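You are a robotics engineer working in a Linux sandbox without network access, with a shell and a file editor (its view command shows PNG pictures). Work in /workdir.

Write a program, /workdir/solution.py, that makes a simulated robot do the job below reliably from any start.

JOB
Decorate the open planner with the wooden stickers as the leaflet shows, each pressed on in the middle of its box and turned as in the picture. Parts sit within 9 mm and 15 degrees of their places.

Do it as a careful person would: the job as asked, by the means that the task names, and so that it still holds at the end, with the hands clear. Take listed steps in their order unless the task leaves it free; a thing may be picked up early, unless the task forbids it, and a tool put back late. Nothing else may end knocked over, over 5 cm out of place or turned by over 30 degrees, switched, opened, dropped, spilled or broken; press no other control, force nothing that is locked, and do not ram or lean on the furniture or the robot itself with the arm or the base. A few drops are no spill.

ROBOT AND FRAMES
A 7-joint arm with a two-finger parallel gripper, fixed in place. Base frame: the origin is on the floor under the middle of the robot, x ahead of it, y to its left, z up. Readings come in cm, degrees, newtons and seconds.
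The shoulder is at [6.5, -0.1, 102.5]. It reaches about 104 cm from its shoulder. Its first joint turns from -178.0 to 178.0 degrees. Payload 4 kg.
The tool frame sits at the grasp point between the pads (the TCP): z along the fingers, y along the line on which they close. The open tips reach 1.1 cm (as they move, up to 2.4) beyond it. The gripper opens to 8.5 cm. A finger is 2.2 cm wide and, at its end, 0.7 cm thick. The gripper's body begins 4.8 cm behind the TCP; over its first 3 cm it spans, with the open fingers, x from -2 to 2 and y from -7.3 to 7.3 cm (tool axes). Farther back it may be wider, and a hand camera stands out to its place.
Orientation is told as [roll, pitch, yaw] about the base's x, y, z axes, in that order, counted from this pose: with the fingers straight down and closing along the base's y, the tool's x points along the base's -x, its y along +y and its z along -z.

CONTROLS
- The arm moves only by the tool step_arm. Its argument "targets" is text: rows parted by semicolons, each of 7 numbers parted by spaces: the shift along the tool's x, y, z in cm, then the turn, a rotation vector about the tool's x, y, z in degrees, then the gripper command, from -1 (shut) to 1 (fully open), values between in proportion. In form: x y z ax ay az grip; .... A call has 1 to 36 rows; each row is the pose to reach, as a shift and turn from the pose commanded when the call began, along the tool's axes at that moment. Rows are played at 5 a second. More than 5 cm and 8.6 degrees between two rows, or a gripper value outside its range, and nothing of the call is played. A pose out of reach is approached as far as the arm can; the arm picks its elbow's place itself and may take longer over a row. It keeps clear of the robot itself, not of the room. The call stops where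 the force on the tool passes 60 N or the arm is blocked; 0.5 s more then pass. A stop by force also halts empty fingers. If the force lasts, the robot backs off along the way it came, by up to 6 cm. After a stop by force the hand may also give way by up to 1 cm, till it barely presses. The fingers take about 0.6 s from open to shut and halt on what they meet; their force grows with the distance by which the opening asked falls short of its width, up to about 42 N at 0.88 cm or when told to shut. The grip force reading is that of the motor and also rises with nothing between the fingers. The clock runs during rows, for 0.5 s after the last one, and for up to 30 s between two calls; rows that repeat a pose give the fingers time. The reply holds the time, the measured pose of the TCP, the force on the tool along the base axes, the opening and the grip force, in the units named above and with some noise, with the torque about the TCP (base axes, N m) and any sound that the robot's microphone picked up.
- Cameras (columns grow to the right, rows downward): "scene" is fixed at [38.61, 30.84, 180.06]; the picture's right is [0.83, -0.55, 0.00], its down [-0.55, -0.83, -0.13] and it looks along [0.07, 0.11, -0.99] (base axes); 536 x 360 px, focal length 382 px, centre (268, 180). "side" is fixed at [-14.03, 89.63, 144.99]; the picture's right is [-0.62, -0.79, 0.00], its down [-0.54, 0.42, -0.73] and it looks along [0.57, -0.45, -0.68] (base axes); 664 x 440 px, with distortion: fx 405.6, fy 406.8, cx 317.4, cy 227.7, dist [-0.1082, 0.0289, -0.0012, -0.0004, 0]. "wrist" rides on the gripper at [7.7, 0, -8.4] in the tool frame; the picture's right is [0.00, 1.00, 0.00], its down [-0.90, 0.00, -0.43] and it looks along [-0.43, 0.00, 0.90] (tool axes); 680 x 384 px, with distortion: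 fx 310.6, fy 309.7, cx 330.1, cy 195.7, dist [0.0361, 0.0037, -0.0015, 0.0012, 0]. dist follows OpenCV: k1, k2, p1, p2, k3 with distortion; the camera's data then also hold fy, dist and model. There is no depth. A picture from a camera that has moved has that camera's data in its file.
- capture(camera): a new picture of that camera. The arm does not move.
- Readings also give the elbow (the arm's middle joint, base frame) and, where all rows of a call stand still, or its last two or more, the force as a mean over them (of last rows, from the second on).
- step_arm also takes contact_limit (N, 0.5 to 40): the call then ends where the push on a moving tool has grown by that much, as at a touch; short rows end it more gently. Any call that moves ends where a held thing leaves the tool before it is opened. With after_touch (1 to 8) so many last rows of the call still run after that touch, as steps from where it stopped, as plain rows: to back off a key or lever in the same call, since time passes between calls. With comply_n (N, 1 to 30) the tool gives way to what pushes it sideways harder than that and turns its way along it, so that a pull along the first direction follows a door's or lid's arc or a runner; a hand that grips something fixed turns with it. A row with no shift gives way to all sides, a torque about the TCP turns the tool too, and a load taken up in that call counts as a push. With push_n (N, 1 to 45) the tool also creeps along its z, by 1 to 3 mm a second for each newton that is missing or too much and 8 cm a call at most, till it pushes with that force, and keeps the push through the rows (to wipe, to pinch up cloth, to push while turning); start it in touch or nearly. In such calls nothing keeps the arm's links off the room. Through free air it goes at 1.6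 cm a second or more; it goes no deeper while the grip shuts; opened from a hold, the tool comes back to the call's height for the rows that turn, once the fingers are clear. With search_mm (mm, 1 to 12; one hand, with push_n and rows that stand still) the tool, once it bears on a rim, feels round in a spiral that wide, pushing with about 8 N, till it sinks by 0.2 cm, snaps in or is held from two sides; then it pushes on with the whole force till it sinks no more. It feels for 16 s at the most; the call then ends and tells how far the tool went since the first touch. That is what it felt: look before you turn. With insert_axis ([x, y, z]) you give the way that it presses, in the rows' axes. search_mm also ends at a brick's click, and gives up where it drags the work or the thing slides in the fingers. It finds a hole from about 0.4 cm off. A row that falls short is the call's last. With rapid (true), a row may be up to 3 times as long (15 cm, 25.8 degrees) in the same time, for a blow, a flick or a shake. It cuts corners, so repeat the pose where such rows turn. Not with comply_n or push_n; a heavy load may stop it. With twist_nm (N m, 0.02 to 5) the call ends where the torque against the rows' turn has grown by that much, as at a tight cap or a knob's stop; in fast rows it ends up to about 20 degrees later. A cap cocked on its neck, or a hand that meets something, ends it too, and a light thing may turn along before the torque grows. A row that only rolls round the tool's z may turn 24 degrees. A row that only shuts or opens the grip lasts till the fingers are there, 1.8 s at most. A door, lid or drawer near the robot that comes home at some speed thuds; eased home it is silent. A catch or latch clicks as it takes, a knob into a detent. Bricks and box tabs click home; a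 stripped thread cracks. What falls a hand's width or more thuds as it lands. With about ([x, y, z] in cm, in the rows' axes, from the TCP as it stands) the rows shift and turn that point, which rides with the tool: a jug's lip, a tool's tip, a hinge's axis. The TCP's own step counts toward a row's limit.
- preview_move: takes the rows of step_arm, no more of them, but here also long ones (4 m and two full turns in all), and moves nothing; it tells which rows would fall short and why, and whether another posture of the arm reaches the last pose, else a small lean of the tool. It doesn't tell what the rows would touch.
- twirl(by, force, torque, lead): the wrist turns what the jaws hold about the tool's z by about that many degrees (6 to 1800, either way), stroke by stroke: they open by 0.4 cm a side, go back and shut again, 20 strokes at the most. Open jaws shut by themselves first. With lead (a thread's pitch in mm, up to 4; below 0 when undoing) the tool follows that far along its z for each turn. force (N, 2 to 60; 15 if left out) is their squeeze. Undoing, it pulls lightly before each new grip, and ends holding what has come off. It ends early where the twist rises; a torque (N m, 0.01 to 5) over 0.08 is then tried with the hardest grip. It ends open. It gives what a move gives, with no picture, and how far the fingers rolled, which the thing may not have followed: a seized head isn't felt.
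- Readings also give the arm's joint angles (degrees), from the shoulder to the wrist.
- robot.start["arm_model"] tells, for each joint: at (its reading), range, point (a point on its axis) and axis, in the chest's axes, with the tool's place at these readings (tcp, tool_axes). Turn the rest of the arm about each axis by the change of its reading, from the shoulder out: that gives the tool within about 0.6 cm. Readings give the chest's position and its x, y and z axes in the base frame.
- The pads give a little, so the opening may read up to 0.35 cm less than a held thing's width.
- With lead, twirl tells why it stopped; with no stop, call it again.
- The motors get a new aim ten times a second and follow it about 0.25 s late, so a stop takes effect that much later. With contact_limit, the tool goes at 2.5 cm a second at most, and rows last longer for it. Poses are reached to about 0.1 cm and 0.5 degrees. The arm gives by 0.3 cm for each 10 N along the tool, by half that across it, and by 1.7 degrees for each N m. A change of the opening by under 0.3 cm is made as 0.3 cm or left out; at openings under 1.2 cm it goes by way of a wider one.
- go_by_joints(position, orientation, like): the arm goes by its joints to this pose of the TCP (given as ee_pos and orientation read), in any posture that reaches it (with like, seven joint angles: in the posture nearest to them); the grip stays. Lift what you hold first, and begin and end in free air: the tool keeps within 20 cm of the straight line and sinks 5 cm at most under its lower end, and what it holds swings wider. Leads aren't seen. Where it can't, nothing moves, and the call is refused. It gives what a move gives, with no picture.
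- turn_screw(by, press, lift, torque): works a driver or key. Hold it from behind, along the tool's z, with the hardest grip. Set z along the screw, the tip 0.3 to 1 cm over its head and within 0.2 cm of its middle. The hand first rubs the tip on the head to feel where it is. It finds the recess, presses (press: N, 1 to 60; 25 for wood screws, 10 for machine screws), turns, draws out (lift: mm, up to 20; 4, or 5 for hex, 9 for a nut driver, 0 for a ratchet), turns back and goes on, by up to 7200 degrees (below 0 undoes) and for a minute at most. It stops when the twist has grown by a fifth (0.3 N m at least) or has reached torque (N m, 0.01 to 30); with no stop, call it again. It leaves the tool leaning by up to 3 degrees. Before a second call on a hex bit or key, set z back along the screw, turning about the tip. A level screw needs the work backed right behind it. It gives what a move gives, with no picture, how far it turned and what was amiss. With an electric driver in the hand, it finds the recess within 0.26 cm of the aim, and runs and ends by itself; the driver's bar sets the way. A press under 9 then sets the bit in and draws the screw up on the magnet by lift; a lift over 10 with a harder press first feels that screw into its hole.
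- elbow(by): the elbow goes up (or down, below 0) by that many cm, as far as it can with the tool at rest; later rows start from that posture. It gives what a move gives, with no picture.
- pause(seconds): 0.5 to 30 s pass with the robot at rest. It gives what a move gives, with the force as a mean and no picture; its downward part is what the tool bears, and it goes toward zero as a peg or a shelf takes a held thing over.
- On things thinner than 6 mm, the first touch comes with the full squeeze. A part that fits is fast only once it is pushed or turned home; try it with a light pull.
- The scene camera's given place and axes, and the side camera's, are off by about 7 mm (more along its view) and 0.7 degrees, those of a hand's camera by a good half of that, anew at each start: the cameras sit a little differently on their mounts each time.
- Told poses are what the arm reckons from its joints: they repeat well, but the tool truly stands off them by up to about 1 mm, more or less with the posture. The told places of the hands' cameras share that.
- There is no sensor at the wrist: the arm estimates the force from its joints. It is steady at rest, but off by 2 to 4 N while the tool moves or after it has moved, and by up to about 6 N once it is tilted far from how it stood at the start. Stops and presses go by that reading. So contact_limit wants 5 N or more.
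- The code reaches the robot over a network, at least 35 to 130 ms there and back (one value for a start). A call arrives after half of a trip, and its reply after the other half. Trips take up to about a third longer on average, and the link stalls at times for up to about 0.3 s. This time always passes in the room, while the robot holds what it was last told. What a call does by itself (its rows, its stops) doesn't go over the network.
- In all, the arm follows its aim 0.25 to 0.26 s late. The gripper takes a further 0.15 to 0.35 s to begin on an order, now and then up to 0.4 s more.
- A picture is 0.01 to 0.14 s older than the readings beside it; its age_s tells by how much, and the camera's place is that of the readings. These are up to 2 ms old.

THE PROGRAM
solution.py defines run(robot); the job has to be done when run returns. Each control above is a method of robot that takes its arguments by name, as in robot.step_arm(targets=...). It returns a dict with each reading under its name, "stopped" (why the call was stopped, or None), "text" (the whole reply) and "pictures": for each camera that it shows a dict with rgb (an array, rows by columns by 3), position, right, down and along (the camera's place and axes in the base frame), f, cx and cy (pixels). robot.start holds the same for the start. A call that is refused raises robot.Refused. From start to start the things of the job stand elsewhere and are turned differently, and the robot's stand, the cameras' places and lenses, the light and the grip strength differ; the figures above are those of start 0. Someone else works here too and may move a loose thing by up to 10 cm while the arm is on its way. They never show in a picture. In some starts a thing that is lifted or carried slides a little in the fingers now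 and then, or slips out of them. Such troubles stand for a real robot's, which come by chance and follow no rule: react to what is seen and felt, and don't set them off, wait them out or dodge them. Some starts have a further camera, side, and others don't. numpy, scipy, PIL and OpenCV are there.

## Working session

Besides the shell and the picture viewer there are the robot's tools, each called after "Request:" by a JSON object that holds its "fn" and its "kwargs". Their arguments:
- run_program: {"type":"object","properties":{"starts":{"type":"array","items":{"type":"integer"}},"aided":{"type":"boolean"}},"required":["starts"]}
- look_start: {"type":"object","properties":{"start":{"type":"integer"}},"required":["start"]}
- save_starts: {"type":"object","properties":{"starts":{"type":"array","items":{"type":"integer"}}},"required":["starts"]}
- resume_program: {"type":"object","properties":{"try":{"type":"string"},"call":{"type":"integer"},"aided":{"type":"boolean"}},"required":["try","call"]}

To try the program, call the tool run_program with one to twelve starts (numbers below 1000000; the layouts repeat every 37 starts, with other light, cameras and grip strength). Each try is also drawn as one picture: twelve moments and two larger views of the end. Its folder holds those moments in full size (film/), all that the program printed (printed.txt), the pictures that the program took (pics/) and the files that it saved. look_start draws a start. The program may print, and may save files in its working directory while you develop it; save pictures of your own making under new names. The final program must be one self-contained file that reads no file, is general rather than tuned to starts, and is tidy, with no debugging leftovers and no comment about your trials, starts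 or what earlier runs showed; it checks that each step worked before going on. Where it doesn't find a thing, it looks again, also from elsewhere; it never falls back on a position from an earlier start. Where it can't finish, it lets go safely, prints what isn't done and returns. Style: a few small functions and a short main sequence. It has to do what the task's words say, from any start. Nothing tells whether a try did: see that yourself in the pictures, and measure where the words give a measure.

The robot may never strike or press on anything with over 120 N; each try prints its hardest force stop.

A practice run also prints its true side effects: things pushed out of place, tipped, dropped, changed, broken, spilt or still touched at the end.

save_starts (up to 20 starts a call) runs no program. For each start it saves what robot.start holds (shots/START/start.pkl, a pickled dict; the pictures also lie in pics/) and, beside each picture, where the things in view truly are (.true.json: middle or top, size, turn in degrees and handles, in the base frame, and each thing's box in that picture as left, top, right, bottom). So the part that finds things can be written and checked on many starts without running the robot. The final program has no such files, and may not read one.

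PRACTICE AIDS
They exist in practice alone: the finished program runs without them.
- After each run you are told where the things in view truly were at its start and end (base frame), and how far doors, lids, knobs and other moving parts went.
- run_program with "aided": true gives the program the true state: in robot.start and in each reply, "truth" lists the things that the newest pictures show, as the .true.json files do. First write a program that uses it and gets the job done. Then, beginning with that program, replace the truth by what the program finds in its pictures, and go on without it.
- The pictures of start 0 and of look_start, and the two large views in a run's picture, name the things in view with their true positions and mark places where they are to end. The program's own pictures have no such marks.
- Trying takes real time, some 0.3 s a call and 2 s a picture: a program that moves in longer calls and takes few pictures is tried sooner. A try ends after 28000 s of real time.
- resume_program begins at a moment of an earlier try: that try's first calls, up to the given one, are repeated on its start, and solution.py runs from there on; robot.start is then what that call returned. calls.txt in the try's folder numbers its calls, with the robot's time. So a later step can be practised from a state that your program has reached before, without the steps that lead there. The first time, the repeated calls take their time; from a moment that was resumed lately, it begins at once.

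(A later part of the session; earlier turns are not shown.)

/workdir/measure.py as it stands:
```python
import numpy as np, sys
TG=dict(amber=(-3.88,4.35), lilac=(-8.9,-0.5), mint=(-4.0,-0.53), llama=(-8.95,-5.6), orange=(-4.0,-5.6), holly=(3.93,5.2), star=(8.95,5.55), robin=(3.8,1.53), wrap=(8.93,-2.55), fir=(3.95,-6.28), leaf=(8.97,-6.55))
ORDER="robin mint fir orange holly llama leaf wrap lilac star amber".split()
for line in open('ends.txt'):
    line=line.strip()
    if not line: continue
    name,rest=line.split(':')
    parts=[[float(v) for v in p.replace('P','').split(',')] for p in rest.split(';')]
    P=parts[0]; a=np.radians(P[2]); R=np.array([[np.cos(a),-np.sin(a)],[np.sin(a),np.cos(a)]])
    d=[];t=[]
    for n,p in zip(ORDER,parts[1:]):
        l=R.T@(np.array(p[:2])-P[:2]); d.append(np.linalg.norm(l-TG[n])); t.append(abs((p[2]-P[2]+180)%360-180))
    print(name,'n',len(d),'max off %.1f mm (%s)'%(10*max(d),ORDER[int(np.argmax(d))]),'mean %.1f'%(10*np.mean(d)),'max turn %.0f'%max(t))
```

```bash
cd /workdir && cmp main.py solution.py && (grep -q '^3021:' ends.txt || cat >> ends.txt <<'EOF'
3021: P 35.1,57.0,-144; 32.9,53.5,-144; 38.1,59.8,-144; 28.2,59.6,-145; 34.9,64.0,-144; 35.0,50.4,-143; 38.9,66.8,-142; 23.9,57.1,-145; 26.4,53.8,-145; 41.9,62.8,-144; 31.1,47.3,-144; 40.8,55.9,-144
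3027: P 40.3,43.8,-149; 37.9,40.5,-149; 43.6,46.2,-149; 33.7,47.2,-150; 40.9,50.5,-150; 39.6,37.2,-151; 45.2,53.1,-151; 29.2,44.8,-151; 31.3,41.3,-148; 47.8,48.7,-150; 35.4,34.4,-150; 45.9,41.9,-149
3030: P 22.4,44.3,-159; 19.1,41.9,-158; 25.9,46.2,-159; 16.4,48.7,-159; 24.1,50.9,-159; 20.6,38.0,-159; 28.7,52.7,-160; 11.6,47.3,-160; 13.0,43.5,-160; 30.4,48.0,-160; 16.0,36.0,-158; 27.6,41.8,-159
3031: P 36.7,42.8,-107; 37.1,38.7,-107; 37.5,46.8,-106; 29.6,40.8,-107; 32.6,48.2,-108; 40.6,37.6,-106; 34.0,53.0,-107; 27.8,36.1,-106; 31.7,34.9,-108; 39.0,51.5,-107; 39.5,32.6,-106; 42.0,45.2,-106
3033: P 47.0,51.9,-31; 51.0,51.2,-32; 43.3,53.5,-31; 47.0,44.4,-31; 40.7,49.2,-31; 53.1,54.3,-31; 36.5,51.8,-31; 51.2,41.7,-32; 53.3,45.1,-34; 39.2,56.1,-31; 57.5,52.0,-31; 46.0,57.7,-32
2997: P 45.3,50.0,-95; 46.4,46.2,-94; 45.0,54.1,-95; 38.5,46.7,-95; 39.9,54.5,-95; 50.1,45.8,-95; 40.3,59.4,-93; 37.9,41.6,-95; 41.9,41.3,-97; 45.4,59.0,-94; 50.0,40.7,-95; 49.9,53.6,-95
2999: P 35.0,48.7,-111; 35.2,44.5,-111; 35.9,52.7,-111; 27.7,47.3,-112; 31.2,54.5,-112; 38.6,43.0,-112; 32.9,59.1,-111; 25.5,42.7,-112; 29.3,41.2,-109; 37.7,57.3,-111; 36.9,38.4,-111; 40.5,50.8,-111
3013: P 38.5,50.6,-36; 42.4,49.7,-36; 34.8,52.5,-35; 37.9,43.2,-35; 32.0,48.5,-36; 44.7,52.5,-37; 27.9,51.4,-34; 41.9,40.0,-39; 44.2,43.3,-34; 31.0,55.5,-37; 49.0,49.9,-35; 37.9,56.5,-36
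EOF
); python measure.py | tail -12; python - < seq.py.txt; for d in runs/049* runs/050*; do echo "$d: $(cat $d/printed.txt | head -3)"; done; ls runs/050_start3031; head -30 runs/050_start3031/calls.txt
```

```text
3001 n 11 max off 1.3 mm (robin) mean 0.6 max turn 2
3003 n 11 max off 2.3 mm (holly) mean 1.1 max turn 2
3005 n 11 max off 1.8 mm (leaf) mean 0.8 max turn 2
3006 n 11 max off 1.5 mm (wrap) mean 0.9 max turn 2
3021 n 11 max off 2.0 mm (lilac) mean 1.1 max turn 2
3027 n 11 max off 1.8 mm (mint) mean 1.2 max turn 2
3030 n 11 max off 4.9 mm (robin) mean 1.3 max turn 1
3031 n 11 max off 1.8 mm (lilac) mean 0.9 max turn 1
3033 n 11 max off 1.7 mm (fir) mean 0.8 max turn 3
2997 n 11 max off 2.2 mm (fir) mean 1.5 max turn 2
2999 n 11 max off 2.3 mm (holly) mean 1.1 max turn 2
3013 n 11 max off 1.5 mm (mint) mean 0.8 max turn 3
3001 ....................bb[K086][L096]pppbb[K132][L141]pppbb[K177][L186]pppbb[K221][L230]pppbb[K265][L275]pppbb[K309][L318]pppbb[K352][L361]pppbb[K394][L403]pppbb[K436][L445]pppbb[K479][L489]bppbb[K523][L531]bpp..
3003 ....................bb[K087][L097]pppbb[K133][L142]pppbb[K179][L188]pppbb[K223][L230]pppbb[K265][L273]pppbb[K308][L316]pppbb[K351][L359]pppbb[K393][L401]bppbb[K436][L444]bppbb[K478][L486]pppbb[K519][L528]bpp..
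3005 ....................bb[K087][L097]pppbb[K133][L142]pppbb..bb[K201][L209]pppbb[K244][L252]pppbb[K286][L294]pppbb[K328][L337]pppbb[K371][L379]pppbb[K413][L420]pppbb[K453][L462]bppbb[K495][L502]bppbb[K535][L544]bpp....
3006 ....................bb..bb[K111][L120]pppbb[K156][L165]pppbb[K200][L208]pppbb[K243][L252]pppbb[K286][L295]pppbb[K329][L337]pppbb[K371][L379]pppbb[K413][L421]bppbb[K455][L462]pppbb[K495][L502]bppbb[K536][L544]bpp....
2997 ....................bb[K086][L095]pppbb[K131][L140]pppbb..bb[K199][L207]pppbb[K242][L249]pppbb[K284][L292]pppbb[K326][L335]pppbb[K368][L377]pppbb[K411][L418]bppbb[K451][L458]pppbb[K492][L499]bppbb[K532][L541]bpp....
2999 ....................bb[K089][L099]pppbb[K135][L144]pppbb[K181][L190]pppbb[K225][L233]pppbb..bb[K290][L298]pppbb[K332][L340]pppbb[K374][L383]pppbb[K416][L424]bppbb[K457][L464]pppbb[K498][L506]bppbb[K539][L547]bpp....
3013 ....................bb..bb[K110][L119]pppbb[K155][L164]pppbb[K199][L209]pppbb[K243][L252]pppbb[K286][L294]pppbb[K329][L337]pppbb[K371][L380]pppbb[K414][L421]bppbb[K454][L462]pppbb[K495][L502]bppbb[K535][L542]ppp....
3021 ....................bb..bb[K111][L120]pppbb[K156][L164]pppbb[K201][L209]pppbb[K244][L252]pppbb[K286][L294]pppbb[K330][L339]pppbb[K373][L381]pppbb[K415][L423]bppbb[K457][L465]pppbb[K498][L506]bppbb[K539][L547]bpp....
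3027 ....................bb[K087][L097]pppbb[K133][L142]pppbb[K179][L188]pppbb[K223][L230]pppbb[K265][L273]pppbb[K308][L316]pppppppbb[K378][L387]pppbb[K420][L428]pppbb[K461][L468]bppbb[K502][L510]bppbb[K544][L553]bpp..
3030 ....................bb[K088]bbb[K111][L121]pppbb[K157][L166]pppbb[K202][L211]pppbb[K245][L253]pppbb..bb[K309][L318]pppbb[K352][L360]pppbb[K394][L402]pppbb[K435][L443]pppbb[K476][L484]bppbb[K519][L527]bppbb[K561][L569]bpp....
3031 ....................bb[K086][L095]pppbb[K131][L140]pppbb[K176][L185]pppbb[K219][L227]pppppppbb[K290][L299]pppbb[K333][L341]pppppppbb[K403][L412]pppppppbb[K473][L480]pppbb[K514][L522]bppbb[K555][L562]bppbb[K595][L603]bpp..
3033 ....................bb[K086][L097]pppbb[K133]bbb[K155][L165]pppbb[K200][L208]pppbb..bb[K266][L275]pppbb[K309][L318]pppbb[K352][L360]pppbb[K394][L403]pppbb[K436][L444]bppbb[K477][L484]bppbb[K517][L526]pppbb[K559][L566]bpp....
runs/049_start3001: 
runs/049_start3003: 
runs/049_start3005: 
runs/049_start3006: 
runs/050_start2997: 
runs/050_start2999: 
runs/050_start3013: 
runs/050_start3021: 
runs/050_start3027: 
runs/050_start3030: 
runs/050_start3031: 
runs/050_start3033: 
calls.txt
film
film.png
pics
printed.txt
solution.py
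1 1.2 s step_arm
2 8.3 s go_by_joints
3 9.4 s pause
4 9.6 s capture
5 14.4 s go_by_joints
6 15.5 s pause
7 15.6 s capture
8 26.0 s go_by_joints
9 27.3 s pause
10 27.5 s capture
11 39.1 s go_by_joints
12 40.3 s pause
13 40.5 s capture
14 46.9 s go_by_joints
15 48.0 s pause
16 48.1 s capture
17 50.1 s go_by_joints
18 51.2 s pause
19 51.3 s capture
20 55.8 s go_by_joints
21 56.9 s pause
22 57.0 s capture
23 63.7 s go_by_joints
24 64.8 s pause
25 64.9 s capture
26 71.0 s go_by_joints
27 72.1 s pause
28 72.2 s capture
29 73.9 s go_by_joints
30 75.0 s pause
```

```bash
cd /workdir && python - <<'EOF'
import glob,cv2,numpy as np
tiles=[]
for d in sorted(glob.glob('runs/049_*')+glob.glob('runs/050_*')):
    f=sorted(glob.glob(d+'/pics/*_wrist.png'))[-1]
    im=cv2.imread(f)[0:260,130:550].copy()
    cv2.putText(im,d.split('start')[1],(4,18),0,0.6,(0,0,255),2); tiles.append(im)
cv2.imwrite('v_final.png',np.vstack([np.hstack(tiles[i:i+3]) for i in range(0,12,3)]))
EOF
```

```text
(no output)
```

View /workdir/v_final.png

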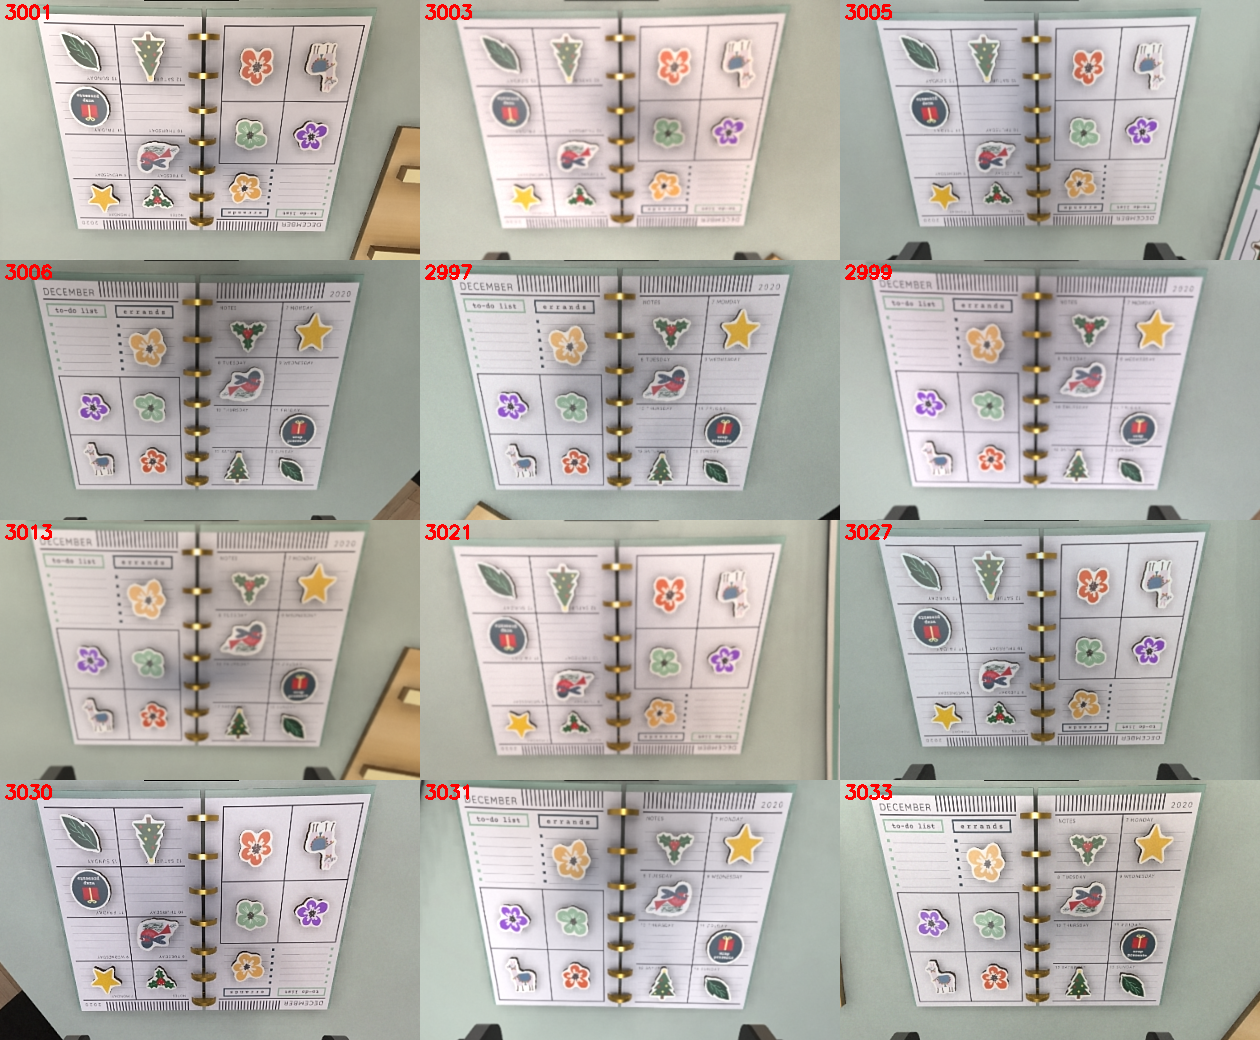

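```bash
cd /workdir && (cat sheet.txt; echo "sheet('v_a.png',[(3030,78,145),(3033,123,180)],4,0.5); sheet('v_b.png',[(3027,316,372),(3031,227,284),(3031,341,397),(3031,412,467)],5,0.42)") | python - ; ls runs/050_start3030/pics | grep png | sed -n 20,36p
```

```text
068_wrist.png
072_wrist.png
075_wrist.png
079_wrist.png
082_wrist.png
088_wrist.png
098_wrist.png
102_wrist.png
106_wrist.png
111_wrist.png
121_wrist.png
129_wrist.png
132_wrist.png
146_wrist.png
149_wrist.png
152_wrist.png
157_wrist.png
```

View /workdir/v_a.png

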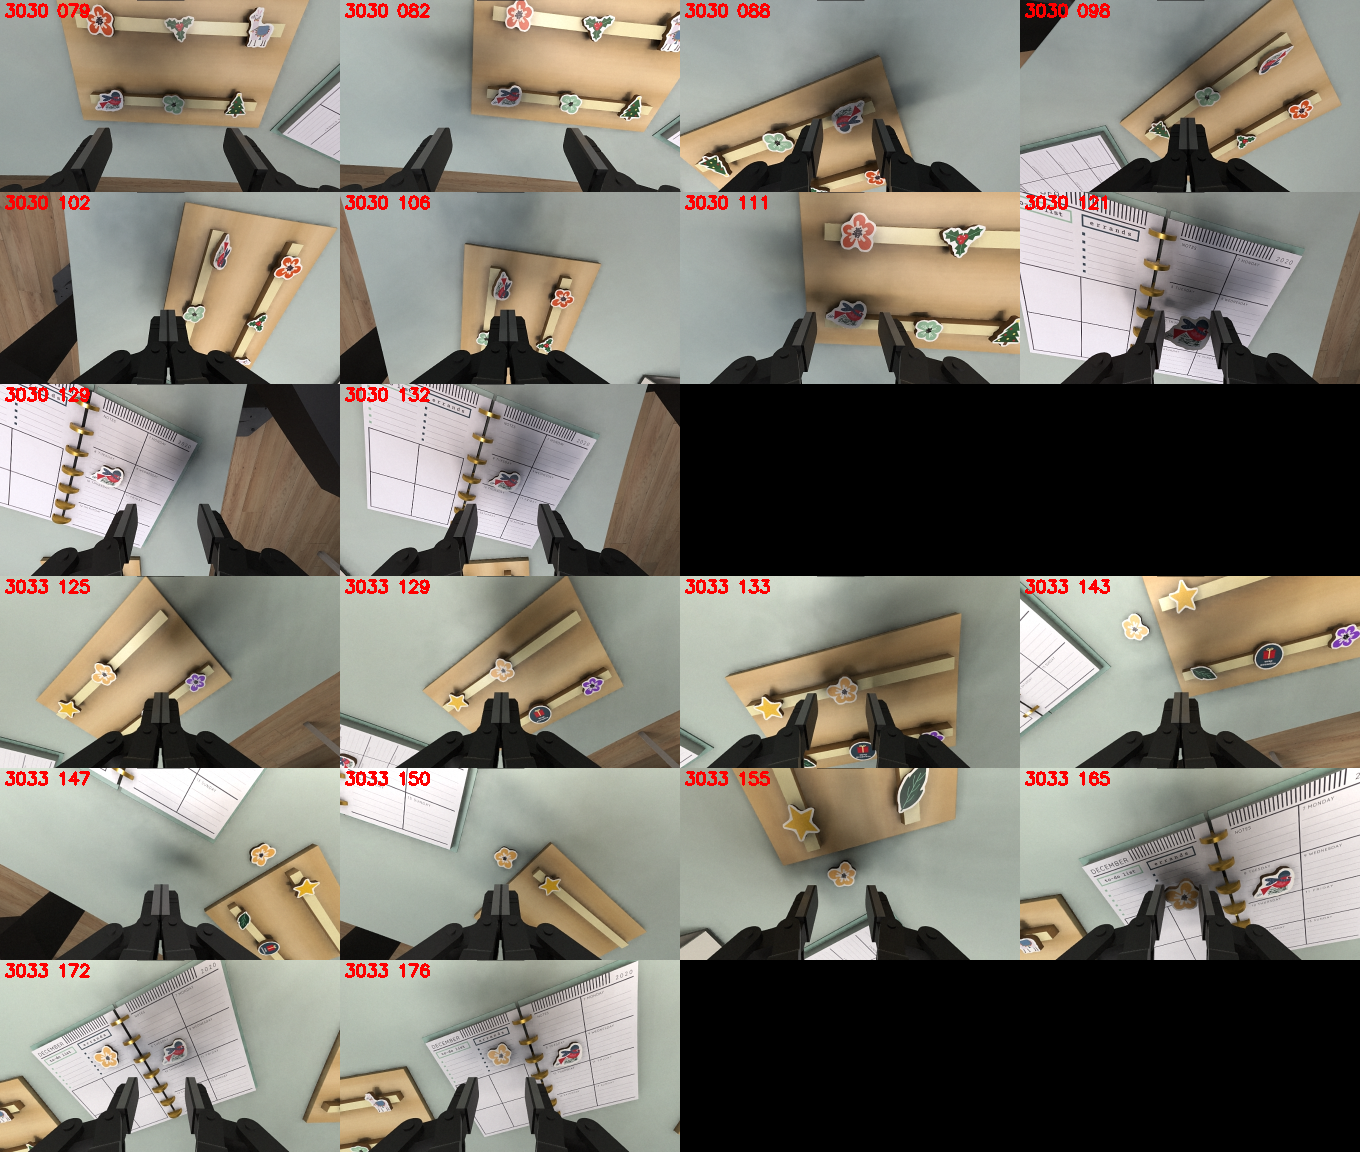

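View /workdir/v_b.png

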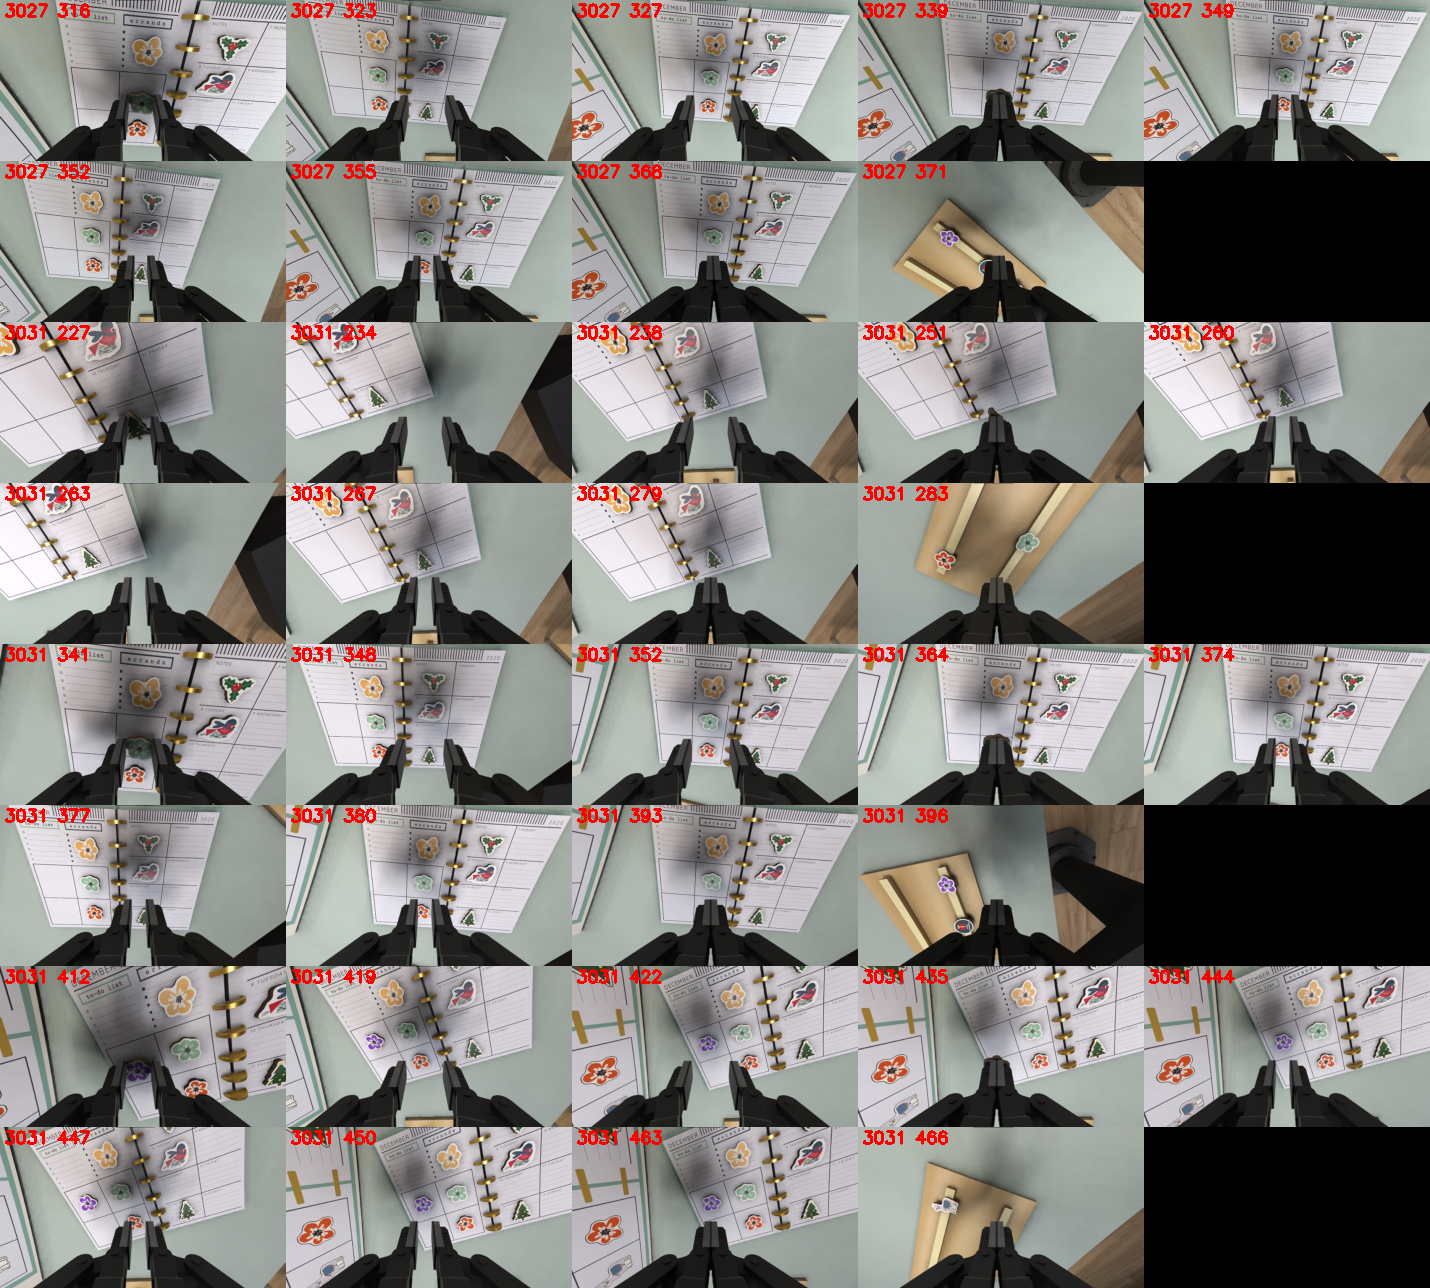

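```bash
cd /workdir && for d in runs/049_* runs/050_*; do cmp solution.py $d/solution.py || echo DIFF $d; done; grep -nE "open\(|imread|imwrite|pickle|truth|np\.load|np\.save|sleep" solution.py; grep -n "print(" solution.py; python -m py_compile solution.py && echo compiled
```

```text
153:def footprint(opening):
763:                cost += 4 * crowding(obstacles, frame @ grasp, footprint(width + 1.2)) + turn / 1000 + max(0, turn - 140) / 10
769:            if crowding(obstacles, here @ grasp, footprint(width + 1.2)) < MARGIN / 2:
899:                   - 20 * crowding(obstacles, spot, footprint(4)) - 0.05 * distance(spot, board.frame))
976:                print(f'Not done: {sticker} is not pressed on in its place.')
978:            print('Not done: a sticker board is not back in its place.')
997:        print('The job is not done:', reason)
compiled
```

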